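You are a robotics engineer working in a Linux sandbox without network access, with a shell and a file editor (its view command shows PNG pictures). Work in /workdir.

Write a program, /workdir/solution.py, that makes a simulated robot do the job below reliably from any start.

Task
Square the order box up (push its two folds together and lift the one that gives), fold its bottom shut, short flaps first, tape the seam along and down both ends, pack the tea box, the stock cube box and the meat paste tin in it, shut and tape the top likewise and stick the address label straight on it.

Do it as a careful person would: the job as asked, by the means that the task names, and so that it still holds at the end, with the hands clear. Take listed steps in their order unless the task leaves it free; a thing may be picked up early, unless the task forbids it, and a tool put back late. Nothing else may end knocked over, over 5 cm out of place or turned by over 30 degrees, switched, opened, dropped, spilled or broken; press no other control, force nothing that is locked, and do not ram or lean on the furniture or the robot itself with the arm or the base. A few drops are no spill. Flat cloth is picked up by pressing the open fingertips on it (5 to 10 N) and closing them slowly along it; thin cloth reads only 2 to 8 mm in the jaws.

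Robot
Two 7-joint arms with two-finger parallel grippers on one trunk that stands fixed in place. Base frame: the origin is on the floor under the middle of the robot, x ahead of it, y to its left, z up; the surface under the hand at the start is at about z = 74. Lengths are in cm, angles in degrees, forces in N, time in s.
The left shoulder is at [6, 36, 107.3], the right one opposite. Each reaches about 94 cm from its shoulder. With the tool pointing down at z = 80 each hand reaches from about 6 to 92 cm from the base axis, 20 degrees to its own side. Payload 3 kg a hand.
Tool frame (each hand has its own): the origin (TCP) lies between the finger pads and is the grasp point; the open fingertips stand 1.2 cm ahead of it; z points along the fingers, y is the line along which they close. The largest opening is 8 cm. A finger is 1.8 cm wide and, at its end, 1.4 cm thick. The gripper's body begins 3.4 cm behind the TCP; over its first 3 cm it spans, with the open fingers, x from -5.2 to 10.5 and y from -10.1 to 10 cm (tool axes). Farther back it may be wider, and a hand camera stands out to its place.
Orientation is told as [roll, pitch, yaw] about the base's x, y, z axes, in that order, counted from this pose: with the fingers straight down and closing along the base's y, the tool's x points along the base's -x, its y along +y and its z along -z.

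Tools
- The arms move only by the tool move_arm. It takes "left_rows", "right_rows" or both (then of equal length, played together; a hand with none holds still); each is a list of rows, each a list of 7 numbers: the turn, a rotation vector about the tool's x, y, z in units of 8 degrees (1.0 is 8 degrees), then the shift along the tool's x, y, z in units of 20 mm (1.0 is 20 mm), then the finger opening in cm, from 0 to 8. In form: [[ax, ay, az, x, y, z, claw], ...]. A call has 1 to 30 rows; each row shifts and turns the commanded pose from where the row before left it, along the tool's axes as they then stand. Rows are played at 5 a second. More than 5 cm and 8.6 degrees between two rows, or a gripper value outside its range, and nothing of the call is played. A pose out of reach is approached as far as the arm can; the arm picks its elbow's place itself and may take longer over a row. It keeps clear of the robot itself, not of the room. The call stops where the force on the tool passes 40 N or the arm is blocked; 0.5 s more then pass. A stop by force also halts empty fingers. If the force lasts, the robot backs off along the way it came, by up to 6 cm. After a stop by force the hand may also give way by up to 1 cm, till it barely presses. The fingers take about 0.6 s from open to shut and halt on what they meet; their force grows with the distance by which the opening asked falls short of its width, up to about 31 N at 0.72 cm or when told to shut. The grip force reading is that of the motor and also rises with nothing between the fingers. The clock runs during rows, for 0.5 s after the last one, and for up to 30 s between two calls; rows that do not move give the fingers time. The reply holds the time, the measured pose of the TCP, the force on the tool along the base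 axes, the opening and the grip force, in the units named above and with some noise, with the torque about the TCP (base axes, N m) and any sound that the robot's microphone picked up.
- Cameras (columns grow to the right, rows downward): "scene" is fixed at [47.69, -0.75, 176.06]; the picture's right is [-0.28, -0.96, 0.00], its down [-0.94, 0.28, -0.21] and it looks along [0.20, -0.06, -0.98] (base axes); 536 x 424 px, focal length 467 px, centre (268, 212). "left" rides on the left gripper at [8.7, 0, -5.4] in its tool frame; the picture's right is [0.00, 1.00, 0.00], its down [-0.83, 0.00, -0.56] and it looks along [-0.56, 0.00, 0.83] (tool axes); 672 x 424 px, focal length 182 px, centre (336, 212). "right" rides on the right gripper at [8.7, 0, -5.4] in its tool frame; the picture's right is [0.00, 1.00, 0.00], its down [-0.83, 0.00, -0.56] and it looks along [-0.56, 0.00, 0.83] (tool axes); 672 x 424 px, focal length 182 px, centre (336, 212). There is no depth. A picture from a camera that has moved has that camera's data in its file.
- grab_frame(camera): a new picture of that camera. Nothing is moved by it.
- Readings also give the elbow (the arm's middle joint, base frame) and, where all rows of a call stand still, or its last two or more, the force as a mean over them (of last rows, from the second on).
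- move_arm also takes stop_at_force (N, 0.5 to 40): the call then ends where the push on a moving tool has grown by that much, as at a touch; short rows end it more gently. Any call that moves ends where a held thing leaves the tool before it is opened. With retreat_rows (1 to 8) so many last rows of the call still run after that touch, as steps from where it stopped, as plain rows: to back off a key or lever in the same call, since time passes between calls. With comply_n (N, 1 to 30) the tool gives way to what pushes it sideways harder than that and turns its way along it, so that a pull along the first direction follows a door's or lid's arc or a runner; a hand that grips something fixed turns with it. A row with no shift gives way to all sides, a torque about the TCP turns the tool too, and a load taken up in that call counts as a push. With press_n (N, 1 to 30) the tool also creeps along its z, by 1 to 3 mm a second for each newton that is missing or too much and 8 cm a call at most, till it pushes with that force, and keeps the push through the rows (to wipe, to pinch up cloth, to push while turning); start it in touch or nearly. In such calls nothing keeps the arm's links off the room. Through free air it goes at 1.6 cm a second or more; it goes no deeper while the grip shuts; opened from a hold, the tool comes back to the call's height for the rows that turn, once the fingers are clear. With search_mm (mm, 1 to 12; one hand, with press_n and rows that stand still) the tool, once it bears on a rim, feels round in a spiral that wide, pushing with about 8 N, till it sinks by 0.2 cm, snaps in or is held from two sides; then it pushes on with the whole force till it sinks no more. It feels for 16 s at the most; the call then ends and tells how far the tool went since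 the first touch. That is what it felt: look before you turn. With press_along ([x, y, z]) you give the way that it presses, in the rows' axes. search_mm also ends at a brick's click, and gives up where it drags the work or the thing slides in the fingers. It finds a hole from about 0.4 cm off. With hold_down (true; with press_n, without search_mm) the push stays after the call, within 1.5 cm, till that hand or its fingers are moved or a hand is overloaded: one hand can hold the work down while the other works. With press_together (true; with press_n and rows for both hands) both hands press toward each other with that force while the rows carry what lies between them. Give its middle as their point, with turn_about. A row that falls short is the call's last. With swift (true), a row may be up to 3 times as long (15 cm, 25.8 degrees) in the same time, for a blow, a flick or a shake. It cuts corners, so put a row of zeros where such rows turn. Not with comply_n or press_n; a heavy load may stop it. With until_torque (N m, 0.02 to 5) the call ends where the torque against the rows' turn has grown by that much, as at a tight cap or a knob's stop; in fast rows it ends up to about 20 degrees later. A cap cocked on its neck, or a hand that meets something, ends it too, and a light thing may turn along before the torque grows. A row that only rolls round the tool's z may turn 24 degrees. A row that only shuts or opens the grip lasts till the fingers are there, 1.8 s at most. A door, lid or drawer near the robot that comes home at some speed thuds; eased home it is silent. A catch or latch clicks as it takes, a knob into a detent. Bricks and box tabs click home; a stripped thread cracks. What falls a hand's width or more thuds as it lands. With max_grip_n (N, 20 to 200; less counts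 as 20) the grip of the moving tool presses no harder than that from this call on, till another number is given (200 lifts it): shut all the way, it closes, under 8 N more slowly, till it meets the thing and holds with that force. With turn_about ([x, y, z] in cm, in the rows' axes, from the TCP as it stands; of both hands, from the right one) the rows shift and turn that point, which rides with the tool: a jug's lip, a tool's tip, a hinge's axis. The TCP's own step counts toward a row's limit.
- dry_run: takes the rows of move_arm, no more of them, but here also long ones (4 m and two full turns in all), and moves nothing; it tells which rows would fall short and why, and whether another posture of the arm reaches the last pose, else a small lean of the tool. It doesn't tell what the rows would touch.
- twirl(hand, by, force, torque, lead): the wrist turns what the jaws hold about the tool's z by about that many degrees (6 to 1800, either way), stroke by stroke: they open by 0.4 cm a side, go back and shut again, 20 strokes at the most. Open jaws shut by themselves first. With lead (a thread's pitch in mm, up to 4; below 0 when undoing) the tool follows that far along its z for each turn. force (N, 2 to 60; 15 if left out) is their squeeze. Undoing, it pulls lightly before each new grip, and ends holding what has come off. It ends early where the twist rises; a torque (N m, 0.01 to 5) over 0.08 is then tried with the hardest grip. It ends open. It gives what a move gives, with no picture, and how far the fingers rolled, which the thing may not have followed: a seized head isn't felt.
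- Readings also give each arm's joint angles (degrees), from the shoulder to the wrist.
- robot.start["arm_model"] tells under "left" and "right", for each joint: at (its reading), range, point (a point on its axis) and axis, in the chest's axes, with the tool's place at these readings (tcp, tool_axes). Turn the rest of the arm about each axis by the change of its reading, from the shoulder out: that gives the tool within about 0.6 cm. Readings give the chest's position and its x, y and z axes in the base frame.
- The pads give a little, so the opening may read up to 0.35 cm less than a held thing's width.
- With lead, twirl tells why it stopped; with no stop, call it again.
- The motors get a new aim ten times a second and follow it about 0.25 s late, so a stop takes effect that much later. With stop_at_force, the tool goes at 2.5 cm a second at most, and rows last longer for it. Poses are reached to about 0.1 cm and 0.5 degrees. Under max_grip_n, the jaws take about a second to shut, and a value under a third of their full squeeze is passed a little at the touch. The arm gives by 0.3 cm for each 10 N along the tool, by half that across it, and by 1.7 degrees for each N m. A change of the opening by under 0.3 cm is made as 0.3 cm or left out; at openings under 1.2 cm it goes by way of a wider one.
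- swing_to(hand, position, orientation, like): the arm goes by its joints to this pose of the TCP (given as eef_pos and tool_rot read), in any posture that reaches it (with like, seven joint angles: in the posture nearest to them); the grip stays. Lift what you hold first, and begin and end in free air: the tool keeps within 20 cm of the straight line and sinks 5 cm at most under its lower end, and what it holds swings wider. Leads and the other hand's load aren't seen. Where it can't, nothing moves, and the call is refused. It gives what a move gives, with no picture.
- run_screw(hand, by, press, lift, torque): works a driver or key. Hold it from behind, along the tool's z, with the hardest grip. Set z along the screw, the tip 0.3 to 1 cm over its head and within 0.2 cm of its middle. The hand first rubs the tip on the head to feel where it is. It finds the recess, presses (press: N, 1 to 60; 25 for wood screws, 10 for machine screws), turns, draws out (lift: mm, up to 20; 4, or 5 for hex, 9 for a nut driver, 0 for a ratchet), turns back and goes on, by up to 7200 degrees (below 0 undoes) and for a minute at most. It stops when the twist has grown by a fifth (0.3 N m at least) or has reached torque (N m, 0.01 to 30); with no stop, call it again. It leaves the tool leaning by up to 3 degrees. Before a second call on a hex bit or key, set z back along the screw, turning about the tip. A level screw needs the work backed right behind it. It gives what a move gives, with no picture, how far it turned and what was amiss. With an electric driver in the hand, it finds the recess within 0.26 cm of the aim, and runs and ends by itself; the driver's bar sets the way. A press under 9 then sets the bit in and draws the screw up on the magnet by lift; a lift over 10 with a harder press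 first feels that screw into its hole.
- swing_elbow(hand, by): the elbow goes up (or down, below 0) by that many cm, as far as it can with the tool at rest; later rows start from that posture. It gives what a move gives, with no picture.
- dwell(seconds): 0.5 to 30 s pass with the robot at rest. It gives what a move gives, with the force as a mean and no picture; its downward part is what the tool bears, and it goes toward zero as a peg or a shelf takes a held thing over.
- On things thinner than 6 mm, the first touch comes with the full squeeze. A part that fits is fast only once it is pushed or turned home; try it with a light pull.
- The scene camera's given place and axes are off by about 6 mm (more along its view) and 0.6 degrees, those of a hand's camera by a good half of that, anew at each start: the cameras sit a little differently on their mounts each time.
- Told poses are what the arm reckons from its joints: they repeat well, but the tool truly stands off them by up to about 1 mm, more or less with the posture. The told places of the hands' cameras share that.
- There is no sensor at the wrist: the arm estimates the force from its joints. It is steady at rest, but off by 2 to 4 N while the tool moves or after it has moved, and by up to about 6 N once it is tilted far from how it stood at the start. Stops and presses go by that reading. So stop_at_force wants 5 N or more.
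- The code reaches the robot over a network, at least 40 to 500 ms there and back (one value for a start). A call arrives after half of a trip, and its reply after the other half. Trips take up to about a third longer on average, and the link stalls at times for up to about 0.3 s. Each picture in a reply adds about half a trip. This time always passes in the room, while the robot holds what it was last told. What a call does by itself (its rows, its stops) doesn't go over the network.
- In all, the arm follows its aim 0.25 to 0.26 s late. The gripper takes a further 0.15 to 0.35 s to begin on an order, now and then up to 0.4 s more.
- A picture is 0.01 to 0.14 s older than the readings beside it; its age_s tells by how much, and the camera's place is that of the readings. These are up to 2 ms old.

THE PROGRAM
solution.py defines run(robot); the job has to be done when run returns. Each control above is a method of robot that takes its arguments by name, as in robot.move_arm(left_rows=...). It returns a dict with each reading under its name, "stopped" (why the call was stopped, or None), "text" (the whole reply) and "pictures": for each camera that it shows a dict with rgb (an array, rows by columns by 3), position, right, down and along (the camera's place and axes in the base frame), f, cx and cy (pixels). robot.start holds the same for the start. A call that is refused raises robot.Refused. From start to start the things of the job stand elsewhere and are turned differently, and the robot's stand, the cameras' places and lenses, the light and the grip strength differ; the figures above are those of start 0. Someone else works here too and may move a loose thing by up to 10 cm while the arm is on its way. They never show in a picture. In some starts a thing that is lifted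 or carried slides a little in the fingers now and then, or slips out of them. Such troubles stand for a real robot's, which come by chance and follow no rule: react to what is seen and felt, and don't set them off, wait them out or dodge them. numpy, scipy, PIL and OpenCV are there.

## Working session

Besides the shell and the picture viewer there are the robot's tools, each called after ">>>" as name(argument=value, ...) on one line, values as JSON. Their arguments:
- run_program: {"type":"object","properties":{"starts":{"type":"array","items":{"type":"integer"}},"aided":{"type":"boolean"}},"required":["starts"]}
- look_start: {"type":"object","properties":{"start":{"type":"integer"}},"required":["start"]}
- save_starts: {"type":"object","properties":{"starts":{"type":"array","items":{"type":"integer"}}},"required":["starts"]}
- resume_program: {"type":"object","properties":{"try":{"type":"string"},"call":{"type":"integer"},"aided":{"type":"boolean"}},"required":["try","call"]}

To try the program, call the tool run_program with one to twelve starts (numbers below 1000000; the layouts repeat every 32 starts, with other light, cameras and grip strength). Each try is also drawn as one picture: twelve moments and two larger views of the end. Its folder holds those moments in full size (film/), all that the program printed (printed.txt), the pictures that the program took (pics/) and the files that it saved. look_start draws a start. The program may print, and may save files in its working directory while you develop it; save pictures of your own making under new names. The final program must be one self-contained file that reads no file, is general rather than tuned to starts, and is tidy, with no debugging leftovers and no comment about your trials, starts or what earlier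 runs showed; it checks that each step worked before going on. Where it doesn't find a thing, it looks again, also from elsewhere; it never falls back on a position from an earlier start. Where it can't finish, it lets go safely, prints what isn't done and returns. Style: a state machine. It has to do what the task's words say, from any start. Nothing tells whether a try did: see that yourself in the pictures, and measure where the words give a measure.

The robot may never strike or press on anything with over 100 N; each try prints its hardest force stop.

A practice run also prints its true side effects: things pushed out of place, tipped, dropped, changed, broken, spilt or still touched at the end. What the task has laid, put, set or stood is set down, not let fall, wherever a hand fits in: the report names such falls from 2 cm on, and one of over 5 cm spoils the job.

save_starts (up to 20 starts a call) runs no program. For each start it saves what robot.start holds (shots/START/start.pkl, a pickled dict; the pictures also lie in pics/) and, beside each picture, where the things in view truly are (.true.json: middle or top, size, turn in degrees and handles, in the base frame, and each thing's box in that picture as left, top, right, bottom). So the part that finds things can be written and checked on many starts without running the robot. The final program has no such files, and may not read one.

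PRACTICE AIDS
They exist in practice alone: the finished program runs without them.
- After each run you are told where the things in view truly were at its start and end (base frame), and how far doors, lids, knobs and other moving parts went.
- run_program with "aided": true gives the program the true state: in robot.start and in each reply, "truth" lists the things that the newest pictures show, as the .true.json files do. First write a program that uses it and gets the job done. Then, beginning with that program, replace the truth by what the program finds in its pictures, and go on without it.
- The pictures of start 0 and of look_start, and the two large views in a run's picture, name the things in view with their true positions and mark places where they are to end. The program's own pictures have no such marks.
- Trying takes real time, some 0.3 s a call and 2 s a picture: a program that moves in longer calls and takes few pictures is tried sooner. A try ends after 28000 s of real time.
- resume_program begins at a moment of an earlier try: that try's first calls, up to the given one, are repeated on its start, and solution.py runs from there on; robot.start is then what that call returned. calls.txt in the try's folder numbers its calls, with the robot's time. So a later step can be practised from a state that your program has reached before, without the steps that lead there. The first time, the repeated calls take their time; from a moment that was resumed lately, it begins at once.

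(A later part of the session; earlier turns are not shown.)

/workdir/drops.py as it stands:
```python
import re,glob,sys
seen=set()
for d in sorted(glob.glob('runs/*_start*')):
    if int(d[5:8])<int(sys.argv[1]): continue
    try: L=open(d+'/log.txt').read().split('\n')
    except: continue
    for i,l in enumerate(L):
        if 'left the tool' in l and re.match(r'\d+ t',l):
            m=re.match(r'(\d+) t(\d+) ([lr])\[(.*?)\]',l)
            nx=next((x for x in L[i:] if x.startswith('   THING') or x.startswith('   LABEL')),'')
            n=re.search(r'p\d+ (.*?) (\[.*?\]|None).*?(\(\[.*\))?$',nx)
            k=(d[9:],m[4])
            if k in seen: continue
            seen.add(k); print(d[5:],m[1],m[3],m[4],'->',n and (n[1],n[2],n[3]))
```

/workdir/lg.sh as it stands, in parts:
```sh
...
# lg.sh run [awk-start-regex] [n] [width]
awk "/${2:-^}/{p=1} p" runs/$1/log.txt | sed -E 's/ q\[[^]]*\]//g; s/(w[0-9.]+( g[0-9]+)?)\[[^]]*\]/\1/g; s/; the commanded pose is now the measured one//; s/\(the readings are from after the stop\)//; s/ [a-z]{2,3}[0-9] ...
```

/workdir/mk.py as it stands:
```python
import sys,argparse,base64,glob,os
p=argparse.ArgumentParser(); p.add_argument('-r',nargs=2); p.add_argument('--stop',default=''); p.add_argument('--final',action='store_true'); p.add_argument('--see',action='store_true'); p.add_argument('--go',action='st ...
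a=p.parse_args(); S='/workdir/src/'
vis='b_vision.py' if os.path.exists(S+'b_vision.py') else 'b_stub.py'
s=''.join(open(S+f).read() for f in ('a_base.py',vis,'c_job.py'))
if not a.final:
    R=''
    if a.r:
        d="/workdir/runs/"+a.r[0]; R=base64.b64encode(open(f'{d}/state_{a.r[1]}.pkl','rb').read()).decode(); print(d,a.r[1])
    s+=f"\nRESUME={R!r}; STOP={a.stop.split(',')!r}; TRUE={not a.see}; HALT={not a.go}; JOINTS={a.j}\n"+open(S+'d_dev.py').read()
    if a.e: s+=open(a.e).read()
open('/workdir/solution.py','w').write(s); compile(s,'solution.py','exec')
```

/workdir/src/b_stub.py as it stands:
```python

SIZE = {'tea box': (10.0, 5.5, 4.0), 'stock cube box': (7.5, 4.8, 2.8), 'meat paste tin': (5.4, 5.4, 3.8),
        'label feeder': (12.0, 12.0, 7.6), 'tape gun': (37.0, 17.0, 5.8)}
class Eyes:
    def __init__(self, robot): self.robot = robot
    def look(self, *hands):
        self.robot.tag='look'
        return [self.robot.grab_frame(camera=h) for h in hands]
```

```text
truly, at the start (base frame, cm): order box middle [63.2, 10.9, 74.2], turned -84.0 degrees; tea box middle [51.9, 36.7, 76.0], turned 32.0 degrees; order box inside top [58.7, 10.4, 82.8], turned -84.0 degrees; stock cube box middle [56.5, -31.5, 75.4], turned 10.0 degrees; meat paste tin middle [76.1, -28.7, 75.9], turned 79.0 degrees; address label middle [69.5, 33.0, 81.5], turned -90.0 degrees; order box back bottom flap middle [55.5, -6.9, 75.2], turned to 0.0 degrees (shut 90.0, open 0.0); order box back wall middle [64.8, -6.0, 75.2], turned to 178.0 degrees (shut 90.0, open 0.0); red tape gun middle [66.9, -45.1, 76.9], turned 10.0 degrees; order box back top flap middle [74.1, -5.1, 75.2], turned to 0.0 degrees (shut 90.0, open 0.0); order box left bottom flap middle [53.9,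 13.5, 74.9], turned to 0.0 degrees (shut 90.0, open 0.0); label feeder middle [72.1, 33.0, 77.7], turned -90.0 degrees; order box left wall middle [62.8, 14.4, 74.9], turned to 2.0 degrees (shut 90.0, open 0.0); order box front bottom flap middle [53.8, 10.0, 74.2], turned to 0.0 degrees (shut 90.0, open 0.0); order box left top flap middle [71.8, 15.2, 74.9], turned to 0.0 degrees (shut 90.0, open 0.0); order box front top flap middle [72.5, 11.8, 74.2], turned to 0.0 degrees (shut 90.0, open 0.0)
truly, at the end (base frame, cm): order box middle [59.6, -18.7, 79.2], turned 163.0 degrees; address label middle [64.7, -6.4, 84.5], turned -107.0 degrees; order box front top flap middle [60.9, -14.6, 84.3], turned to 90.1 degrees (shut 90.0, open 0.0); order box right top flap middle [54.6, -8.0, 83.9], turned to 90.0 degrees (shut 90.0, open 0.0); order box back top flap middle [63.2, -6.2, 84.3], turned to 90.2 degrees (shut 90.0, open 0.0); order box right wall middle [50.4, -6.7, 79.2], turned to 88.9 degrees (shut 90.0, open 0.0); order box back wall middle [64.5, -2.0, 79.2], turned to 91.1 degrees (shut 90.0, open 0.0); red tape gun middle [72.7, 1.3, 81.7], turned 84.0 degrees
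truly, parts that move: order box back bottom flap turns from 90 (shut) to 0 (open) degrees: 0 at the start, 0 to 90.3 on the way, 90 at the end; order box back wall turns from 90 (shut) to 0 (open) degrees: 178 at the start, 47.3 to 178 on the way, 91.1 at the end; order box back top flap turns from 90 (shut) to 0 (open) degrees: 0 at the start, -0.3 to 90.3 on the way, 90.2 at the end; order box left bottom flap turns from 90 (shut) to 0 (open) degrees: 0 at the start, 0 to 164.1 on the way, 89.7 at the end; order box left wall turns from 90 (shut) to 0 (open) degrees: 2 at the start, 2 to 132.7 on the way, 88.9 at the end; order box front bottom flap turns from 90 (shut) to 0 (open) degrees: 0 at the start, 0 to 90.4 on the way, 90 at the end; order box left top flap turns from 90 (shut) to 0 (open) degrees: 0 at the start, 0 to 172 on the way, 99.2 at the end; order box front top flap turns from 90 (shut) to 0 (open) degrees: 0 at the start, -1.1 to 90.3 on the way, 90.1 at the end
tidy_gun: the jaws missed the tape gun
tidy_gun: there is no room to take the tape gun
tidy_gun: there is no room to take the tape gun
tidy_gun: there is no room to take the tape gun
tidy_gun: there is no room to take the tape gun
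tidy_gun: there is no room to take the tape gun
tidy_gun: there is no room to take the tape gun
tidy_gun: the tape gun is not to be seen
tidy_gun: the tape gun is not to be seen
Not done: put the tape gun back

start 175: the program ran to its end; ended at 853 s after 485 calls; force stops 0; side effects: none; picture: runs/106_start175/film.png
truly, at the start (base frame, cm): tea box middle [89.2, 20.9, 76.0], turned -167.0 degrees; order box inside top [69.0, 4.5, 82.8], turned -90.0 degrees; stock cube box middle [84.7, -28.7, 75.4], turned -149.0 degrees; meat paste tin middle [73.6, -31.4, 75.9], turned -178.0 degrees; address label middle [79.5, 33.0, 81.5], turned -90.0 degrees; order box back bottom flap middle [64.1, -12.5, 75.2], turned to 0.0 degrees (shut 90.0, open 0.0); order box right bottom flap middle [64.5, -16.0, 74.5], turned to -0.0 degrees (shut 90.0, open 0.0); order box back wall middle [73.5, -12.5, 75.2], turned to 178.0 degrees (shut 90.0, open 0.0); order box right wall middle [73.5, -16.1, 74.5], turned to 2.0 degrees (shut 90.0, open 0.0); order box left bottom flap middle [64.5, 8.0, 74.9], turned to 0.0 degrees (shut 90.0, open 0.0); order box front bottom flap middle [64.1, 4.5, 74.2], turned to 0.0 degrees (shut 90.0, open 0.0); order box left wall middle [73.5, 8.0, 74.9], turned to 2.0 degrees (shut 90.0, open 0.0); order box back top flap middle [82.9, -12.5, 75.2], turned to 0.0 degrees (shut 90.0, open 0.0); order box right top flap middle [82.5, -16.0, 74.5], turned to -0.0 degrees (shut 90.0, open 0.0); label feeder middle [82.1, 33.0, 77.7], turned -90.0 degrees; order box left top flap middle [82.5, 8.0, 74.9], turned to 0.0 degrees (shut 90.0, open 0.0)
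truly, at the end (base frame, cm): order box middle [60.0, -15.9, 79.2], turned 172.0 degrees; address label middle [62.0, -3.0, 84.5], turned -98.0 degrees; order box back top flap middle [61.1, -2.9, 84.3], turned to 90.3 degrees (shut 90.0, open 0.0); order box right top flap middle [53.0, -6.1, 83.9], turned to 90.7 degrees (shut 90.0, open 0.0); order box front top flap middle [60.6, -11.6, 84.3], turned to 90.1 degrees (shut 90.0, open 0.0); order box back wall middle [61.6, 1.4, 79.2], turned to 92.3 degrees (shut 90.0, open 0.0); order box right wall middle [48.7, -5.6, 79.2], turned to 87.7 degrees (shut 90.0, open 0.0); order box left top flap middle [68.6, -8.4, 83.7], turned to 92.9 degrees (shut 90.0, open 0.0)
truly, parts that move: order box back bottom flap turns from 90 (shut) to 0 (open) degrees: 0 at the start, 0 to 90.5 on the way, 90 at the end; order box right bottom flap turns from 90 (shut) to 0 (open) degrees: -0 at the start, -0 to 156.9 on the way, 89.7 at the end; order box back wall turns from 90 (shut) to 0 (open) degrees: 178 at the start, 48.4 to 178 on the way, 92.3 at the end; order box right wall turns from 90 (shut) to 0 (open) degrees: 2 at the start, 2 to 131.6 on the way, 87.7 at the end; order box left bottom flap turns from 90 (shut) to 0 (open) degrees: 0 at the start, 0 to 167.5 on the way, 89.7 at the end; order box front bottom flap turns from 90 (shut) to 0 (open) degrees: 0 at the start, -0.1 to 90.5 on the way, 90 at the end; order box left wall turns from 90 (shut) to 0 (open) degrees: 2 at the start, 2 to 131.6 on the way, 87.7 at the end; order box back top flap turns from 90 (shut) to 0 (open) degrees: 0 at the start, -0.2 to 90.3 on the way, 90.3 at the end
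The order is packed, taped and labelled.

start 176: the program ran to its end; ended at 1087 s after 545 calls; force stops 0; side effects: none; picture: runs/106_start176/film.png
truly, at the start (base frame, cm): order box middle [70.5, -13.4, 74.2], turned -75.0 degrees; tea box middle [56.9, 13.1, 76.0], turned 18.0 degrees; order box inside top [66.2, -14.6, 82.8], turned -75.0 degrees; stock cube box middle [50.0, -26.9, 75.4], turned -180.0 degrees; meat paste tin middle [51.2, -36.1, 75.9], turned -25.0 degrees; address label middle [80.0, 16.4, 81.5], turned -90.0 degrees; order box back bottom flap middle [65.8, -32.3, 75.2], turned to 0.0 degrees (shut 90.0, open 0.0); order box right bottom flap middle [67.0, -35.6, 74.5], turned to -0.0 degrees (shut 90.0, open 0.0); order box front bottom flap middle [61.4, -15.8, 74.2], turned to 0.0 degrees (shut 90.0, open 0.0); order box left bottom flap middle [60.9, -12.3, 74.9], turned to 0.0 degrees (shut 90.0, open 0.0); order box back wall middle [74.8, -29.9, 75.2], turned to 178.0 degrees (shut 90.0, open 0.0); label feeder middle [82.6, 16.4, 77.7], turned -90.0 degrees; order box right wall middle [75.7, -33.3, 74.5], turned to 2.0 degrees (shut 90.0, open 0.0); order box left wall middle [69.6, -10.0, 74.9], turned to 2.0 degrees (shut 90.0, open 0.0); order box left top flap middle [78.3, -7.8, 74.9], turned to 0.0 degrees (shut 90.0, open 0.0); order box back top flap middle [83.9, -27.5, 75.2], turned to 0.0 degrees (shut 90.0, open 0.0)
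truly, at the end (base frame, cm): order box middle [58.3, -16.3, 79.2], turned 172.0 degrees; address label middle [61.3, -3.4, 84.6], turned -99.0 degrees; order box back top flap middle [59.6, -3.3, 84.3], turned to 90.3 degrees (shut 90.0, open 0.0); order box front top flap middle [58.9, -12.0, 84.3], turned to 90.2 degrees (shut 90.0, open 0.0); order box right top flap middle [51.5, -6.4, 83.7], turned to 92.6 degrees (shut 90.0, open 0.0); order box back wall middle [60.2, 0.9, 79.2], turned to 92.2 degrees (shut 90.0, open 0.0); order box right wall middle [47.2, -5.9, 79.2], turned to 87.8 degrees (shut 90.0, open 0.0); order box left top flap middle [67.0, -9.0, 83.7], turned to 92.7 degrees (shut 90.0, open 0.0)
truly, parts that move: order box back bottom flap turns from 90 (shut) to 0 (open) degrees: 0 at the start, 0 to 90.4 on the way, 90 at the end; order box right bottom flap turns from 90 (shut) to 0 (open) degrees: -0 at the start, -0 to 166 on the way, 89.7 at the end; order box front bottom flap turns from 90 (shut) to 0 (open) degrees: 0 at the start, 0 to 90.3 on the way, 90 at the end; order box left bottom flap turns from 90 (shut) to 0 (open) degrees: 0 at the start, 0 to 156 on the way, 89.7 at the end; order box back wall turns from 90 (shut) to 0 (open) degrees: 178 at the start, 48.1 to 178 on the way, 92.2 at the end; order box right wall turns from 90 (shut) to 0 (open) degrees: 2 at the start, 2 to 131.9 on the way, 87.8 at the end; order box left wall turns from 90 (shut) to 0 (open) degrees: 2 at the start, 2 to 131.9 on the way, 87.8 at the end; order box left top flap turns from 90 (shut) to 0 (open) degrees: 0 at the start, 0 to 159.1 on the way, 92.7 at the end
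fold_short_flaps: the short flaps jammed
tidy_gun: the tape gun did not lie where the hand could take it
tidy_gun: stopped in row 9 (right hand): the held thing left the tool; the commanded pose is now the measured one
The order is packed, taped and labelled.

start 162: the program ran to its end; ended at 834 s after 464 calls; force stops 0; side effects: none; picture: runs/106_start162/film.png
truly, at the start (base frame, cm): order box middle [66.0, 3.9, 74.2], turned -78.0 degrees; tea box middle [62.3, 26.2, 76.0], turned -25.0 degrees; order box inside top [61.6, 3.0, 82.8], turned -78.0 degrees; stock cube box middle [71.2, -34.9, 75.4], turned -179.0 degrees; meat paste tin middle [55.9, -30.9, 75.9], turned -151.0 degrees; address label middle [80.3, 27.4, 81.5], turned -104.0 degrees; order box back bottom flap middle [60.2, -14.7, 75.2], turned to 0.0 degrees (shut 90.0, open 0.0); order box back wall middle [69.4, -12.8, 75.2], turned to 178.0 degrees (shut 90.0, open 0.0); order box front bottom flap middle [56.8, 2.0, 74.2], turned to 0.0 degrees (shut 90.0, open 0.0); order box back top flap middle [78.6, -10.9, 75.2], turned to 0.0 degrees (shut 90.0, open 0.0); order box left bottom flap middle [56.5, 5.5, 74.9], turned to 0.0 degrees (shut 90.0, open 0.0); order box left wall middle [65.3, 7.3, 74.9], turned to 2.0 degrees (shut 90.0, open 0.0); red tape gun middle [70.3, -52.6, 76.9], turned 16.0 degrees; order box front top flap middle [75.2, 5.7, 74.2], turned to 0.0 degrees (shut 90.0, open 0.0); order box left top flap middle [74.1, 9.1, 74.9], turned to 0.0 degrees (shut 90.0, open 0.0)
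truly, at the end (base frame, cm): order box middle [60.7, -16.8, 79.2], turned 167.0 degrees; address label middle [64.1, -4.0, 84.5], turned -103.0 degrees; order box front top flap middle [61.7, -12.6, 84.3], turned to 90.1 degrees (shut 90.0, open 0.0); order box right top flap middle [54.7, -6.4, 83.8], turned to 91.7 degrees (shut 90.0, open 0.0); order box back top flap middle [63.0, -3.9, 84.3], turned to 90.3 degrees (shut 90.0, open 0.0); order box right wall middle [50.5, -5.5, 79.2], turned to 87.8 degrees (shut 90.0, open 0.0); order box back wall middle [64.0, 0.3, 79.2], turned to 92.2 degrees (shut 90.0, open 0.0); order box left top flap middle [70.0, -10.2, 83.8], turned to 92.2 degrees (shut 90.0, open 0.0)
truly, parts that move: order box back bottom flap turns from 90 (shut) to 0 (open) degrees: 0 at the start, 0 to 90.5 on the way, 90 at the end; order box back wall turns from 90 (shut) to 0 (open) degrees: 178 at the start, 47.7 to 178 on the way, 92.2 at the end; order box front bottom flap turns from 90 (shut) to 0 (open) degrees: 0 at the start, -0.1 to 90.5 on the way, 90 at the end; order box back top flap turns from 90 (shut) to 0 (open) degrees: 0 at the start, -0.1 to 90.3 on the way, 90.3 at the end; order box left bottom flap turns from 90 (shut) to 0 (open) degrees: 0 at the start, 0 to 163.1 on the way, 89.7 at the end; order box left wall turns from 90 (shut) to 0 (open) degrees: 2 at the start, 2 to 132.3 on the way, 87.8 at the end; order box front top flap turns from 90 (shut) to 0 (open) degrees: 0 at the start, -1.2 to 90.3 on the way, 90.1 at the end; order box left top flap turns from 90 (shut) to 0 (open) degrees: 0 at the start, 0 to 159.7 on the way, 92.2 at the end
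The order is packed, taped and labelled.

start 163: the program ran to its end; ended at 798 s after 457 calls; force stops 0; side effects: none; picture: runs/106_start163/film.png
truly, at the start (base frame, cm): order box middle [58.6, -5.2, 74.2], turned -84.0 degrees; tea box middle [54.5, 20.3, 76.0], turned 1.0 degrees; order box inside top [54.2, -5.7, 82.8], turned -84.0 degrees; stock cube box middle [69.7, -36.7, 75.4], turned 3.0 degrees; meat paste tin middle [54.3, -42.4, 75.9], turned 104.0 degrees; address label middle [81.0, 15.6, 81.5], turned -84.0 degrees; order box right bottom flap middle [52.0, -26.6, 74.5], turned to -0.0 degrees (shut 90.0, open 0.0); order box back bottom flap middle [51.2, -23.1, 75.2], turned to 0.0 degrees (shut 90.0, open 0.0); order box back wall middle [60.6, -22.1, 75.2], turned to 178.0 degrees (shut 90.0, open 0.0); order box back top flap middle [69.9, -21.0, 75.2], turned to 0.0 degrees (shut 90.0, open 0.0); order box left top flap middle [67.2, -0.7, 74.9], turned to 0.0 degrees (shut 90.0, open 0.0); label feeder middle [83.6, 15.9, 77.7], turned -84.0 degrees; order box left wall middle [58.2, -1.7, 74.9], turned to 2.0 degrees (shut 90.0, open 0.0); red tape gun middle [66.1, -59.2, 76.9], turned -5.0 degrees; order box front top flap middle [68.0, -4.1, 74.2], turned to 0.0 degrees (shut 90.0, open 0.0); order box left bottom flap middle [49.3, -2.7, 74.9], turned to 0.0 degrees (shut 90.0, open 0.0)
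truly, at the end (base frame, cm): order box middle [60.4, -18.0, 79.2], turned 168.0 degrees; address label middle [63.7, -5.2, 84.5], turned -103.0 degrees; order box front top flap middle [61.3, -13.8, 84.3], turned to 90.1 degrees (shut 90.0, open 0.0); order box right top flap middle [54.3, -7.8, 83.9], turned to 90.0 degrees (shut 90.0, open 0.0); order box back top flap middle [62.7, -5.2, 84.3], turned to 90.2 degrees (shut 90.0, open 0.0); order box right wall middle [50.1, -6.9, 79.2], turned to 88.6 degrees (shut 90.0, open 0.0); order box back wall middle [63.6, -0.9, 79.2], turned to 91.4 degrees (shut 90.0, open 0.0)
truly, parts that move: order box right bottom flap turns from 90 (shut) to 0 (open) degrees: -0 at the start, -0 to 165.9 on the way, 89.7 at the end; order box back bottom flap turns from 90 (shut) to 0 (open) degrees: 0 at the start, -0.8 to 90.4 on the way, 90 at the end; order box back wall turns from 90 (shut) to 0 (open) degrees: 178 at the start, 48 to 178 on the way, 91.4 at the end; order box back top flap turns from 90 (shut) to 0 (open) degrees: 0 at the start, 0 to 90.3 on the way, 90.2 at the end; order box left top flap turns from 90 (shut) to 0 (open) degrees: 0 at the start, 0 to 172 on the way, 98.6 at the end; order box left wall turns from 90 (shut) to 0 (open) degrees: 2 at the start, 2 to 132 on the way, 88.6 at the end; order box front top flap turns from 90 (shut) to 0 (open) degrees: 0 at the start, -1.2 to 90.3 on the way, 90.1 at the end; order box left bottom flap turns from 90 (shut) to 0 (open) degrees: 0 at the start, 0 to 155.1 on the way, 89.7 at the end
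The order is packed, taped and labelled.
```

View /workdir/runs/106_start159/film.png

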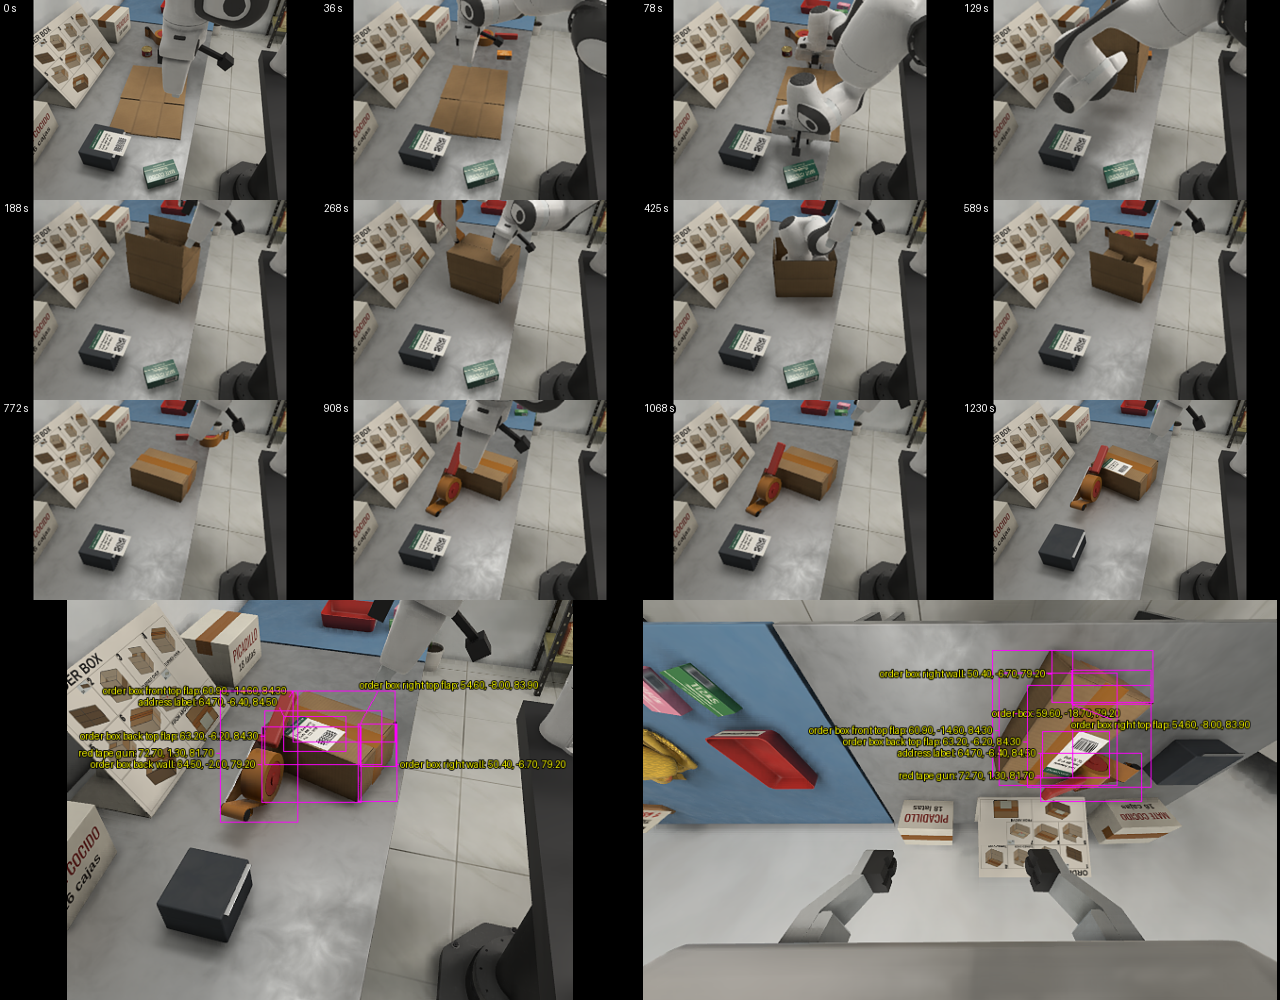

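```bash
cd /workdir; grep "^==" runs/106_start159/log.txt | tail -n 14 | tr '\n' ';'; echo; n=$(grep -n "^== tape" runs/106_start159/log.txt | tail -1 | cut -d: -f1); tail -n +$n runs/106_start159/log.txt | sed -E 's/ q\[[^]]*\]//g; s/(w[0-9.]+( g[0-9]+)?)\[[^]]*\]/\1/g; s/; the commanded pose is now the measured one//; s/ [a-z]{2,3}[0-9]+//g' | grep -v "^   things" | cut -c1-190 | sed -n 6,90p
```

```text
== inspect_tape call 387 t764;== tidy_gun call 411 t801;== tidy_gun call 448 t886;== tidy_gun call 469 t924;== tidy_gun call 481 t940;== tidy_gun call 493 t955;== tidy_gun call 514 t990;== tidy_gun call 535 t1026;== tidy_gun call 547 t1042;== tidy_gun call 568 t1078;== tidy_gun call 589 t1114;== take_label call 589 t1114;== lay_label call 603 t1140;== smooth_label call 617 t1170;
334 t646 r[58.0,-48.5,24.8] F[2,-1,2] w8.01  
   THING p88 tape gun [64.1,-47.3,10.2] [1.0] err[0.1,-0.0,0.2] ([66.9, -45.1, 76.9], 10.0, 0)
336 t648 r[62.2,-47.6,15.1] F[1,2,1] w8.01  
   THING p89 tape gun [64.0,-47.3,10.3] [0.94] err[-0.0,-0.0,0.3] ([66.9, -45.1, 76.9], 10.0, 0)
338 t652 r[64.0,-47.4,8.8] F[0,-2,1] w4.99  
339 t656 r[64.0,-47.4,2.8] F[2,0,3] w4.99  
340 t658 r[64.0,-47.4,2.8] F[2,-1,2] w2.20 g24  
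341 t660 r[63.9,-47.5,20.8] F[0,1,-1] w2.20 g24  
342 t666 r[59.8,-36.8,29.0] F[-1,-1,-4] w2.20 g24  
343 t668 r[78.1,-27.5,25.8] F[-1,-2,-5] w2.20 g24  
344 t670 r[81.4,-12.9,25.8] F[0,-1,-1] w2.20 g24  
345 t672 l[57.1,-3.4,39.7] F[0,1,0] w7.96  
   SLIP p90 ('[-0.2,0.0,-0.2]', np.float64(0.6)) [0.82] true [0.0,0.0,-0.1] 0.1
347 t675 l[54.0,-6.7,22.0] F[2,-2,-1] w7.96  
348 t678 l[54.1,-6.8,12.3] F[-1,1,11] w7.90  
349 t679 l[54.1,-6.8,12.1] F[-2,2,12] w7.85  
350 t680 l[54.1,-6.8,11.9] F[0,-1,12] w7.83  
351 t681 l[54.1,-6.8,11.8] F[0,1,13] w7.83  
352 t682 l[54.1,-6.8,11.8] F[-1,2,17] w7.83  
353 t682 l[54.1,-6.8,11.8] F[-1,2,20] w7.83  
354 t684 r[77.8,-12.0,22.3] F[-1,0,-4] w2.20 g23 L[-1,2,20]  
355 t689 r[75.6,-11.6,24.6] F[4,-3,-6] w2.44 g24 L[-1,3,20]  heard: rip, snap, rip
356 t692 r[75.4,-11.4,28.2] F[2,-2,-3] w2.29 g23 L[-1,2,20]  heard: rip
357 t695 r[73.3,-10.9,30.5] F[-1,-1,-3] w2.20 g24 L[-1,2,19]  
358 t696 r[73.4,-10.9,30.2] F[-3,0,-2] w2.20 g24 L[-1,2,19]  
359 t697 r[73.3,-10.8,29.9] F[-1,0,-1] w2.20 g24 L[-1,2,20]  
360 t698 r[73.3,-11.0,29.8] F[0,-1,-2] w2.20 g24 L[-1,2,20]  
361 t699 r[73.3,-10.9,29.6] F[1,0,0] w2.20 g24 L[-1,2,19]  
362 t700 r[73.3,-10.9,29.6] F[1,-1,5] w2.20 g24 L[-1,2,19]  heard: rip
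363 t701 r[73.4,-10.9,29.6] F[0,-2,6] w2.20 g24 L[-1,2,19]  
364 t703 r[67.9,-9.7,29.5] F[2,-1,4] w2.20 g24 L[-1,2,20]  heard: rip
365 t707 l[59.2,16.6,18.8] F[2,-2,0] w7.96  
366 t712 l[65.8,-1.2,13.3] F[-2,-2,1] w5.96  
367 t714 l[65.8,-1.2,11.9] F[0,-3,0] w5.96  
368 t715 l[65.8,-1.1,11.9] F[0,-3,6] w5.96  
369 t716 l[65.9,-1.1,11.9] F[-2,-2,13] w5.96  
370 t716 l[66.0,-1.2,11.9] F[-1,-1,18] w5.96  
371 t717 l[65.9,-1.2,11.9] F[-1,-1,21] w5.96  
372 t723 r[50.3,-5.6,29.4] F[2,-1,6] w2.20 g24 L[-1,-1,20]  heard: rip, rip, rip, rip
373 t726 r[34.2,-2.0,18.4] F[-1,-2,2] w2.20 g24 L[-1,-1,20]  heard: rip
374 t730 r[31.8,-1.4,16.7] F[1,0,-3] w2.20 g24 L[0,-2,20]  
375 t733 r[32.6,-1.7,16.7] F[-4,0,-3] w2.20 g24 L[0,-2,20]  
376 t736 r[32.7,-1.8,11.3] F[-7,-1,0] w2.22 g24 L[0,-2,20]  heard: rip, rip, snap, rip
377 t739 r[38.7,-3.2,18.9] F[-1,-1,-3] w2.24 g24 L[0,-2,20]  heard: rip
378 t740 r[40.0,-3.5,19.8] F[-4,0,-3] w2.24 g24 L[0,-1,20]  heard: snap
379 t742 r[34.9,-2.4,19.8] F[1,-1,-4] w2.24 g24 L[0,-2,20]  
380 t746 r[38.4,-27.8,28.3] F[-2,-1,-2] w2.20 g24 L[0,-2,20]  
381 t752 r[63.4,-46.0,22.0] F[-2,0,2] w2.20 g24 L[-1,-2,21]  heard: thud
382 t754 r[63.9,-47.4,20.9] F[1,1,3] w2.20 g24 L[-1,-2,21]  
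383 t757 r[63.9,-47.4,4.2] F[2,1,4] w2.20 g24 L[-1,-2,21]  
384 t760 r[63.9,-47.4,2.6] F[-2,0,3] w2.20 g24 L[-1,-2,20]  
385 t761 r[64.0,-47.3,2.6] F[1,0,2] w4.99 L[-1,-2,20]  
386 t763 r[64.1,-47.3,24.0] F[-1,-1,0] w4.99 L[-1,-1,20]  
387 t764 l[65.8,-1.2,21.9] F[0,-2,0] w5.96  
== inspect_tape call 387 t764
388 t768 l[49.0,13.4,38.9] F[0,0,0] w7.96 r[49.0,-30.5,39.0] F[2,0,0] w8.01  
389 swing left [6, -24, 23, 138, 0, 46, 28]
   THING p91 tape gun None [0.58,0.08][0.57,0.52]  ([49.3, -49.0, 76.7], -170.0, 175)
392 t776 l[56.0,25.3,38.0] F[2,0,0] w7.96 r[56.0,-42.6,38.0] F[-2,0,2] w8.01  
   THING p93 tape gun None [0.21,0.49][0.23,0.68]  ([49.3, -48.9, 76.7], -170.0, 176)
395 t779 l[44.0,8.4,44.0] F[0,0,0] w7.96 r[44.0,-25.5,43.9] F[1,0,1] w8.01  
   THING p95 tape gun None [0.37,0.27][0.63,0.54]  ([49.3, -48.9, 76.7], -170.0, 176)
398 t782 l[49.0,13.3,39.0] F[1,0,0] w7.96 r[49.0,-30.7,39.0] F[1,0,0] w8.01  
   THING p97 tape gun None [0.57,0.06][0.57,0.43]  ([49.4, -49.1, 76.7], -170.0, 176)
401 t789 l[56.0,25.4,38.1] F[0,-1,0] w7.96 r[55.9,-42.7,38.1] F[0,1,2] w8.01  
   THING p99 tape gun [52.9,-50.5,190.8,1.0] [0.15,0.46][0.28,0.68] err[0.1,0.1,0.8] ([49.5, -49.3, 76.7], -170.0, 176)
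404 t795 l[49.0,13.3,38.9] F[0,0,0] w7.96 r[49.0,-30.5,38.8] F[0,1,1] w8.01  
   BOX p101 shut -> shut[62.0,-8.7,-13.6] [0.86,0.89][0.76,0.82] err[0.0,0.1,-1.1] ([60.2, -17.2, 79.2], 167.0, 90)
409 t800 l[38.6,2.1,20.6] F[-1,-1,-1] w7.96  
411 t801 l[38.6,2.1,27.7] F[0,-1,-2] w7.96  
   TAPE p103 True
== tidy_gun call 411 t801
412 t803 l[49.0,13.4,39.0] F[0,-1,-1] w7.96 r[49.0,-30.7,39.1] F[-1,-2,1] w8.01  
   THING p106 tape gun None [0.54,0.05][0.53,0.54]  ([49.7, -49.9, 76.7], -171.0, 175)
415 t806 l[56.1,25.4,38.0] F[2,-1,-2] w7.96 r[56.0,-42.7,37.9] F[0,1,1] w8.01  
   THING p108 tape gun [53.1,-50.9,189.8,1.0] [0.0,0.42][0.19,0.71] err[0.1,-0.2,0.8] ([49.7, -49.8, 76.7], -171.0, 176)
418 t813 r[59.0,-49.9,24.9] F[0,0,2] w8.01  
   THING p110 tape gun [53.2,-51.3,189.1,1.0] [0.95] err[0.0,-0.1,0.1] ([49.8, -50.1, 76.7], -171.0, 175)
420 t814 r[55.2,-51.0,14.9] F[0,0,5] w8.01  
   THING p111 tape gun [53.2,-51.2,188.7,1.0] [0.89] err[0.0,-0.0,-0.3] ([49.9, -50.0, 76.7], -171.0, 176)
422 t818 r[55.6,-50.9,8.9] F[0,0,3] w4.99  
423 t821 r[55.5,-50.9,2.9] F[-1,0,2] w4.99  
424 t823 r[55.6,-50.9,2.9] F[-1,-1,4] w2.20 g23  
425 t830 r[61.2,-48.5,20.9] F[0,0,-3] w2.20 g24  
426 t831 r[61.6,-47.8,20.8] F[0,-2,-2] w2.20 g24  
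```

```bash
cd /workdir; awk '/^425 t/{p=1} /^== tidy_gun call 481/{p=0} p' runs/106_start159/log.txt | sed -E 's/ q\[[^]]*\]//g; s/; the commanded pose is now the measured one//; s/ [a-z]{2,3}[0-9]+//g' | grep -v "^   things" | cut -c1-170; ls runs/106_start159/pics | sed -n '112,122p' | tr '\n' ' '
```

```text
425 t830 r[61.2,-48.5,20.9] F[0,0,-3] w2.20 g24[0.4,0.4,25.3]  
426 t831 r[61.6,-47.8,20.8] F[0,-2,-2] w2.20 g24[0.2,0.3,10.6]  
427 t836 r[59.4,-36.8,29.0] F[-1,-2,-4] w2.20 g25[61.4,89.1,-42.7]  
428 t837 r[59.4,-36.9,29.0] F[-1,-1,-3] w2.20 g24[-108.9,89.6,147.5]  
429 t842 l[70.4,26.0,24.6] F[0,-1,2] w0.95[109.9,89.4,-173.9]  
430 t843 r[59.3,-36.9,39.7] F[-1,-1,-5] w2.20 g24[-119.1,89.3,137.3]  
431 t848 r[66.4,9.8,35.9] F[0,-2,-4] w2.20 g24[-71.3,89.8,-174.8]  
432 t849 l[68.7,19.2,24.5] F[0,0,2] w0.95[102.6,89.6,178.7]  
433 t852 l[67.4,13.5,24.4] F[1,2,-3] w0.92[90.5,89.5,166.7]  
434 t857 l[71.7,32.0,36.1] F[1,-3,0] w0.95[-0.1,-0.1,-13.6]  
435 t858 l[72.0,32.2,36.0] F[1,-1,-1] w0.95[-0.2,-0.1,-13.5]  
436 t862 l[66.4,9.7,49.5] F[2,-2,-1] w5.96[0.4,0.4,-103.5]  
437 t865 l[66.5,9.8,43.5] F[1,-1,0] w5.96[0.3,0.2,-103.5]  
438 t866 l[66.5,9.8,43.4] F[1,-1,0] w2.20 g24[0.2,0.2,-103.5]  
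439 t868 r[66.5,9.8,35.9] F[1,-2,-1] w6.01[-155.3,90.0,101.2]  
440 t870 r[63.2,-3.8,35.9] F[-1,-1,0] w6.01[-174.2,90.0,82.2]  
441 t875 l[66.5,9.7,43.5] F[3,-1,0] w0.00 g18[0.3,-0.4,10.7] stopped in row 23 (left hand): the held thing left the tool heard: thud
442 t878 r[66.4,9.8,33.4] F[0,-2,2] w6.01[-142.6,90.0,114.0]  
443 t880 r[66.4,9.8,33.5] F[0,-2,2] w0.00 g12[-156.7,90.0,99.8]  
444 t882 r[66.4,9.8,33.5] F[0,-2,2] w5.02[-156.5,90.0,100.1]  
445 t883 r[66.4,9.9,33.5] F[0,-2,2] w5.02[-158.4,90.0,98.2]  
SETBACK the jaws missed the tape gun
446 t884 l[66.5,9.7,43.5] F[1,-1,-1] w1.50[0.3,-0.4,10.7]  
447 t886 r[66.4,9.8,33.5] F[0,-2,2] w6.51[-157.5,90.0,99.1]  
448 t886 l[66.5,9.7,43.5] F[1,-1,0] w1.50[0.3,-0.4,10.7] r[66.4,9.9,33.5] F[0,-2,2] w6.51[-156.6,90.0,99.9]  
== tidy_gun call 448 t886
449 t891 l[49.0,13.4,39.0] F[2,0,-1] w7.99[0.1,-19.9,-0.2] r[49.0,-30.6,38.9] F[1,-1,3] w8.01[0.2,-19.8,0.1]  
   THING p112 tape gun None [0.0,0.0][0.0,0.0]  ([73.2, 3.1, 82.7], 72.0, 90)
452 t894 l[55.9,25.3,38.0] F[0,0,1] w7.99[-0.1,-12.2,0.3] r[55.8,-42.7,38.1] F[-2,0,1] w8.01[-0.1,-12.2,-0.1]  
   THING p114 tape gun None [0.0,0.0][0.0,0.0]  ([73.2, 3.1, 82.7], 72.0, 90)
455 t897 l[44.0,8.4,43.9] F[0,0,0] w7.99[0.3,-21.8,-0.2] r[44.2,-25.7,44.0] F[1,1,3] w8.01[-0.1,-21.9,-0.1]  
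   THING p116 tape gun None [0.0,0.0][0.0,0.0]  ([73.2, 3.1, 82.7], 72.0, 90)
458 t900 l[48.9,13.2,39.1] F[1,-2,-1] w7.99[0.0,-20.3,-0.1] r[48.9,-30.6,39.0] F[1,-2,2] w8.01[0.2,-20.1,-0.1]  
   THING p118 tape gun None [0.63,0.0][0.38,0.54]  ([73.2, 3.1, 82.7], 72.0, 90)
461 t908 l[56.1,25.4,37.9] F[1,0,0] w7.99[-0.2,-11.7,0.0] r[55.9,-42.8,38.1] F[1,1,2] w8.01[-0.2,-12.1,0.1]  
   THING p120 tape gun None [0.6,0.0][0.51,0.0]  ([73.2, 3.1, 82.7], 72.0, 90)
464 t916 l[44.1,8.3,43.9] F[2,0,1] w7.99[0.0,-22.0,0.2] r[44.2,-25.7,44.0] F[-3,0,1] w8.01[0.1,-21.9,-0.2]  
   THING p122 tape gun [86.6,10.4,175.3,1.0] [0.65,0.0][0.0,0.71] err[9.9,-10.5,-76.7] ([73.2, 3.1, 82.7], 72.0, 90)
SETBACK there is no room to take the tape gun
467 t922 l[44.1,8.3,43.9] F[2,0,1] w7.99[0.0,-22.0,0.2]  
468 t924 r[44.2,-25.7,44.0] F[-3,0,1] w8.01[0.1,-21.9,-0.2]  
469 t924 l[44.1,8.3,43.9] F[2,0,1] w7.99[0.0,-22.0,0.2] r[44.2,-25.7,44.0] F[-2,0,1] w8.01[0.1,-21.9,-0.2]  
== tidy_gun call 469 t924
470 t926 l[48.9,13.3,39.1] F[1,0,0] w7.99[0.0,-20.3,-0.3] r[49.0,-30.7,39.0] F[0,1,1] w8.01[0.2,-20.0,0.2]  
   THING p124 tape gun None [0.55,0.04][0.0,0.49]  ([73.2, 3.1, 82.7], 72.0, 90)
473 t930 l[55.9,25.3,38.0] F[1,0,-2] w7.99[-0.1,-11.8,0.0] r[55.9,-42.6,38.1] F[1,-2,2] w8.01[-0.1,-12.2,0.0]  
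   THING p126 tape gun None [0.0,0.43][0.0,0.37]  ([73.2, 3.1, 82.7], 72.0, 90)
476 t934 l[44.2,8.3,43.8] F[0,0,0] w7.99[0.0,-21.9,0.4] r[44.2,-25.8,43.8] F[-1,-2,2] w8.01[0.0,-21.8,-0.1]  
   THING p128 tape gun [88.3,9.8,183.1] [0.0,0.69][0.56,0.01] err[9.9,-12.2,-68.9] ([73.2, 3.1, 82.7], 72.0, 90)
SETBACK there is no room to take the tape gun
479 t938 l[44.1,8.3,43.9] F[0,1,0] w7.99[0.0,-21.9,0.4]  
480 t939 r[44.1,-25.8,43.9] F[0,0,2] w8.01[0.0,-21.8,-0.1]  
481 t940 l[44.1,8.3,43.9] F[0,1,0] w7.99[0.0,-21.9,0.4] r[44.1,-25.8,43.9] F[-1,0,2] w8.01[0.0,-21.8,-0.1]  
214_right.png 216_left.json 216_left.png 219_left.json 219_left.png 220_right.json 220_right.png 222_left.json 222_left.png 223_right.json 223_right.png 
```

```bash
cd /workdir; grep -B22 -A22 "SETBACK the short flaps" runs/106_start176/log.txt | sed -E 's/ q\[[^]]*\]//g; s/(w[0-9.]+( g[0-9]+)?)\[[^]]*\]/\1/g; s/; the commanded pose is now the measured one//' | grep -v "^   things" | cut -c1-210; python drops.py 88 2>&1 | tail -n 32 | cut -c1-200
```

```text
285 t586 l[67.8,-10.3,27.0] F[0,-2,-1] w6.37  
   INBOX p79 tea box True [1.9,-3.2,2.6] yaw -89 tilt 5
== fold_short_flaps call 286 t586
287 t589 l[49.0,14.5,39.2] F[0,-2,1] w7.97 r[49.0,-29.4,39.0] F[0,-2,1] w7.99  
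   BOX p80 open -> open[67.0,-7.5,15.3] [0.94,0.9][0.74,0.7] err[0.2,0.0,-0.1] bbf90 fbf90 lbf90 lw88 rbf90 ([69.5, -15.8, 79.2], -165.0, 90)
290 t594 r[69.2,-15.8,25.0] F[-1,0,0] w5.00  
291 t597 r[69.2,-15.8,16.9] F[0,-1,2] w5.00  
292 t599 r[69.3,-15.8,17.0] F[-1,-1,1] w0.35 g28  
293 t602 r[56.6,-15.3,16.9] F[3,-2,0] w0.35 g28  
294 t603 r[56.6,-15.3,16.9] F[2,-2,0] w4.05  
295 t605 r[56.6,-15.4,25.0] F[-2,1,0] w4.05  
296 t607 r[65.4,-16.5,28.8] F[-1,-2,0] w4.05  
297 t609 l[49.0,13.6,39.0] F[1,-3,1] w7.97 r[48.8,-30.5,39.0] F[-2,-1,0] w7.99  
   BOX p82 open -> open[62.1,-8.1,-37.3] [0.94,0.95][0.83,0.64] err[0.1,0.3,0.4] bbf90 fbf90 lbf90 lw88 rbf90 ([56.8, -15.4, 79.2], 142.0, 90)
300 t616 l[47.1,2.5,24.4] F[2,-2,-1] w7.97 r[77.2,-18.9,24.5] F[-2,1,0] w7.99  
301 t618 l[47.2,2.4,19.5] F[1,-2,0] w7.97 r[77.2,-18.9,19.5] F[-1,0,2] w7.99  
302 t620 l[48.1,1.8,19.5] F[-1,0,-1] w7.94 r[75.8,-17.8,19.5] F[1,-3,0] w7.99  
   SHORT left by 11.6 q [6, 20, 35, 115, -12, 64, -52] elbow [23.0,30.0,135.0] every row is in reach
   SHORT right by 11.5 q [28, 35, -13, 93, -7, 45, -59] elbow [29.0,-26.0,129.0] every row is in reach
305 t623 l[49.0,1.1,19.0] F[1,-1,-1] w7.94 r[75.2,-17.4,19.0] F[1,-3,0] w7.97 TOUCH 
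SETBACK the short flaps jammed
306 t624 l[49.0,1.1,19.0] F[1,-1,-1] w7.94  
307 t625 r[75.2,-17.4,19.0] F[0,-4,1] w7.97  
308 t626 l[49.0,1.1,25.6] F[0,-2,-2] w7.97 r[75.2,-17.4,25.6] F[-1,0,-2] w7.99  
== fold_short_flaps call 308 t626
309 t630 l[49.1,13.8,38.9] F[2,-2,1] w7.97 r[49.1,-30.1,39.0] F[-2,0,0] w7.99  
   BOX p84 open -> open[62.1,-8.2,-38.4] [0.94,0.96][0.8,0.64] err[0.1,0.3,0.1] bbf90 fbf90 lbf90 lw88 rbf90 ([56.7, -15.4, 79.2], 141.0, 90)
312 t635 l[47.2,2.9,24.5] F[0,0,-1] w7.97 r[76.8,-19.1,24.4] F[0,0,0] w7.99  
313 t638 l[47.2,2.9,19.5] F[1,-1,0] w7.97 r[76.8,-19.2,19.5] F[-2,-1,0] w7.99  
314 t643 l[52.8,-1.7,10.0] F[5,-4,4] w7.99 r[71.1,-14.4,9.6] F[-4,1,4] w7.99  
315 t645 l[52.3,-1.3,9.4] F[4,-3,4] w7.99 r[71.5,-14.8,9.1] F[-4,3,4] w7.99  
316 t646 l[51.9,-1.0,9.0] F[5,-5,3] w7.99 r[72.0,-15.1,8.6] F[-4,4,2] w7.99  
317 t647 l[51.5,-0.7,8.6] F[3,-5,4] w7.99 r[72.3,-15.4,8.2] F[-4,3,2] w7.99  
318 t648 l[51.0,-0.4,8.1] F[4,-6,2] w7.99 r[72.8,-15.7,7.8] F[-4,4,2] w7.99  
319 t650 l[50.6,-0.0,7.9] F[4,-5,1] w7.99 r[73.3,-16.1,7.5] F[-4,4,0] w7.99  
320 t652 l[50.6,0.0,7.9] F[4,-4,1] w7.99 r[73.3,-16.1,7.5] F[-4,4,0] w7.99  
321 t655 l[51.4,-0.4,13.2] F[2,-2,-1] w7.97 r[72.4,-15.8,13.0] F[-1,0,0] w7.99  
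322 t657 l[51.5,-0.4,24.7] F[1,-2,-1] w7.97 r[72.4,-15.8,24.6] F[-2,0,0] w7.99  
== fold_long_flaps call 322 t657
323 t660 l[49.0,13.7,38.9] F[3,-4,2] w7.97 r[48.9,-30.1,38.9] F[-1,-2,0] w7.99  
   BOX p86 short flaps shut -> short flaps shut[62.0,-8.1,-38.3] [0.89,0.99][0.82,0.91][0.52,0.36] err[0.0,0.2,0.2] bbf90 fbf90 lbf90 ltf93 lw88 rbf90 rtf93 ([56.7, -15.3, 79.2], 141.0, 90)
088_start33 206 r 76.1,-22.9,25.4 -> ('stock cube box', '[76.9,-25.7,103.6]', '([77.3, -25.7, 75.4], -74.0, 0)')
088_start33 370 r 68.6,-40.3,24.9 -> ('tape gun', 'None', '([64.4, -39.9, 76.9], -67.0, 0)')
088_start45 118 r 69.0,-42.5,17.1 -> ('tape gun', '[66.7,-44.7,42.7,1.0]', '([69.9, -44.8, 76.7], 47.0, 176)')
088_start62 219 r 50.6,-36.5,11.2 -> ('meat paste tin', '[50.2,-38.9,-0.0]', '([50.3, -39.0, 75.9], -93.0, 0)')
088_start62 259 l 52.7,31.0,25.1 -> ('tea box', '[53.7,33.1,24.2]', '([53.7, 33.0, 76.0], 24.0, 0)')
088_start63 302 r 83.9,-27.5,11.4 -> ('meat paste tin', '[84.4,-27.0,0.0]', '([84.7, -27.0, 75.9], 82.0, 0)')
091_start64 224 r 58.6,-39.6,21.1 -> ('meat paste tin', '[59.4,-38.0,-0.0]', '([59.4, -38.1, 75.9], 176.0, 0)')
091_start64 386 r 63.8,-47.3,25.5 -> ('tape gun', 'None', '([76.9, -22.5, 76.7], 21.0, 176)')
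091_start70 244 l 57.6,22.9,25.9 -> ('tea box', 'None', '([56.8, 26.3, 76.0], -43.0, 0)')
091_start78 242 r 67.9,-23.7,11.3 -> ('meat paste tin', '[68.4,-23.9,-0.0]', '([68.5, -23.9, 75.9], -114.0, 0)')
091_start79 122 r 73.8,-47.5,21.0 -> ('tape gun', '[61.7,-59.0,-21.9]', '([65.3, -58.8, 76.9], -22.0, 0)')
091_start85 120 r 69.0,-47.4,20.6 -> ('tape gun', '[63.8,-52.3,75.2,1.0]', '([66.4, -50.7, 76.7], 78.0, 176)')
091_start85 148 l 69.1,29.3,45.7 -> ('tape gun', 'None', '([51.4, 22.0, 76.7], 35.0, 174)')
097_start105 113 r 67.6,-41.8,12.2 -> ('tape gun', '[66.4,-43.4,-2.2]', '([69.7, -41.7, 76.9], -2.0, 0)')
097_start116 117 r 81.0,-16.7,34.1 -> ('tape gun', 'None', '([91.1, -19.3, 76.9], 97.0, 0)')
097_start122 264 l 60.9,5.1,25.8 -> ('tea box', 'None', '([60.1, 8.5, 76.0], 162.0, 0)')
097_start122 384 r 63.9,-47.7,12.8 -> ('tape gun', '[62.7,-49.2,5.9]', '([65.7, -47.1, 76.9], 6.0, 0)')
100_start133 230 r 80.8,-27.6,9.8 -> ('stock cube box', '[78.6,-28.4,22.2]', '([78.9, -28.4, 75.4], 27.0, 0)')
100_start133 380 r 78.4,-47.9,11.0 -> ('tape gun', '[77.9,-48.1,-3.3]', '([81.4, -46.5, 76.9], -3.0, 0)')
100_start138 290 l 56.7,15.2,25.1 -> ('tea box', '[55.4,18.2,79.4]', '([55.4, 18.1, 76.0], -100.0, 0)')
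103_start141 374 r 62.8,-39.4,25.7 -> ('tape gun', '[79.6,-32.5,-100.0,1.0]', '([76.7, -34.5, 76.7], -106.0, 176)')
103_start150 241 r 73.4,-30.5,25.3 -> ('meat paste tin', '[76.4,-38.9,0.0]', '([76.3, -38.9, 75.9], -54.0, 180)')
103_start151 120 r 64.9,-65.8,15.2 -> ('tape gun', '[63.1,-69.3,4.9]', '([66.0, -67.1, 76.9], 5.0, 0)')
103_start151 294 l 52.5,9.1,11.6 -> ('tea box', '[52.8,9.2,148.9]', '([52.7, 9.1, 76.0], -31.0, 0)')
103_start151 317 l 52.6,9.4,11.7 -> ('tea box', '[52.9,9.3,148.5]', '([52.8, 9.2, 76.0], -31.0, 0)')
106_start152 238 r 47.2,-32.4,24.6 -> ('meat paste tin', '[48.0,-30.9,0.0]', '([48.1, -31.0, 75.9], -88.0, 0)')
106_start152 284 l 56.1,17.4,25.7 -> ('tea box', '[55.7,20.9,-20.0]', '([55.8, 20.7, 76.0], 159.0, 0)')
106_start158 247 l 55.3,32.7,11.8 -> ('tea box', '[55.9,32.5,22.3]', '([55.8, 32.4, 76.0], 22.0, 0)')
106_start159 441 l 66.5,9.7,43.5 -> ('tape gun', 'None', '([73.2, 3.1, 82.7], 72.0, 90)')
106_start176 394 r 65.1,-51.0,24.0 -> ('tape gun', 'None', '([40.5, -28.0, 99.2], -14.0, 90)')
106_start176 443 r 63.2,-50.1,24.2 -> ('tape gun', 'None', '([53.1, -49.1, 76.9], -62.0, 0)')
```

```bash
cd /workdir; ls runs | sed 's/.*start//' | sort -n | uniq | tail -n 3 | tr '\n' ' '; python mk.py --final; cp solution.py v/fallback_107.py; wc -l solution.py; grep -n -i -E "truth|open\(|pickle|debug|log\(" solution.py
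```

```text
163 175 176 1808 solution.py
386:        logs = np.log(cv2.GaussianBlur(rgb.astype(np.float32), (0, 0), 0.8) + 6)
```

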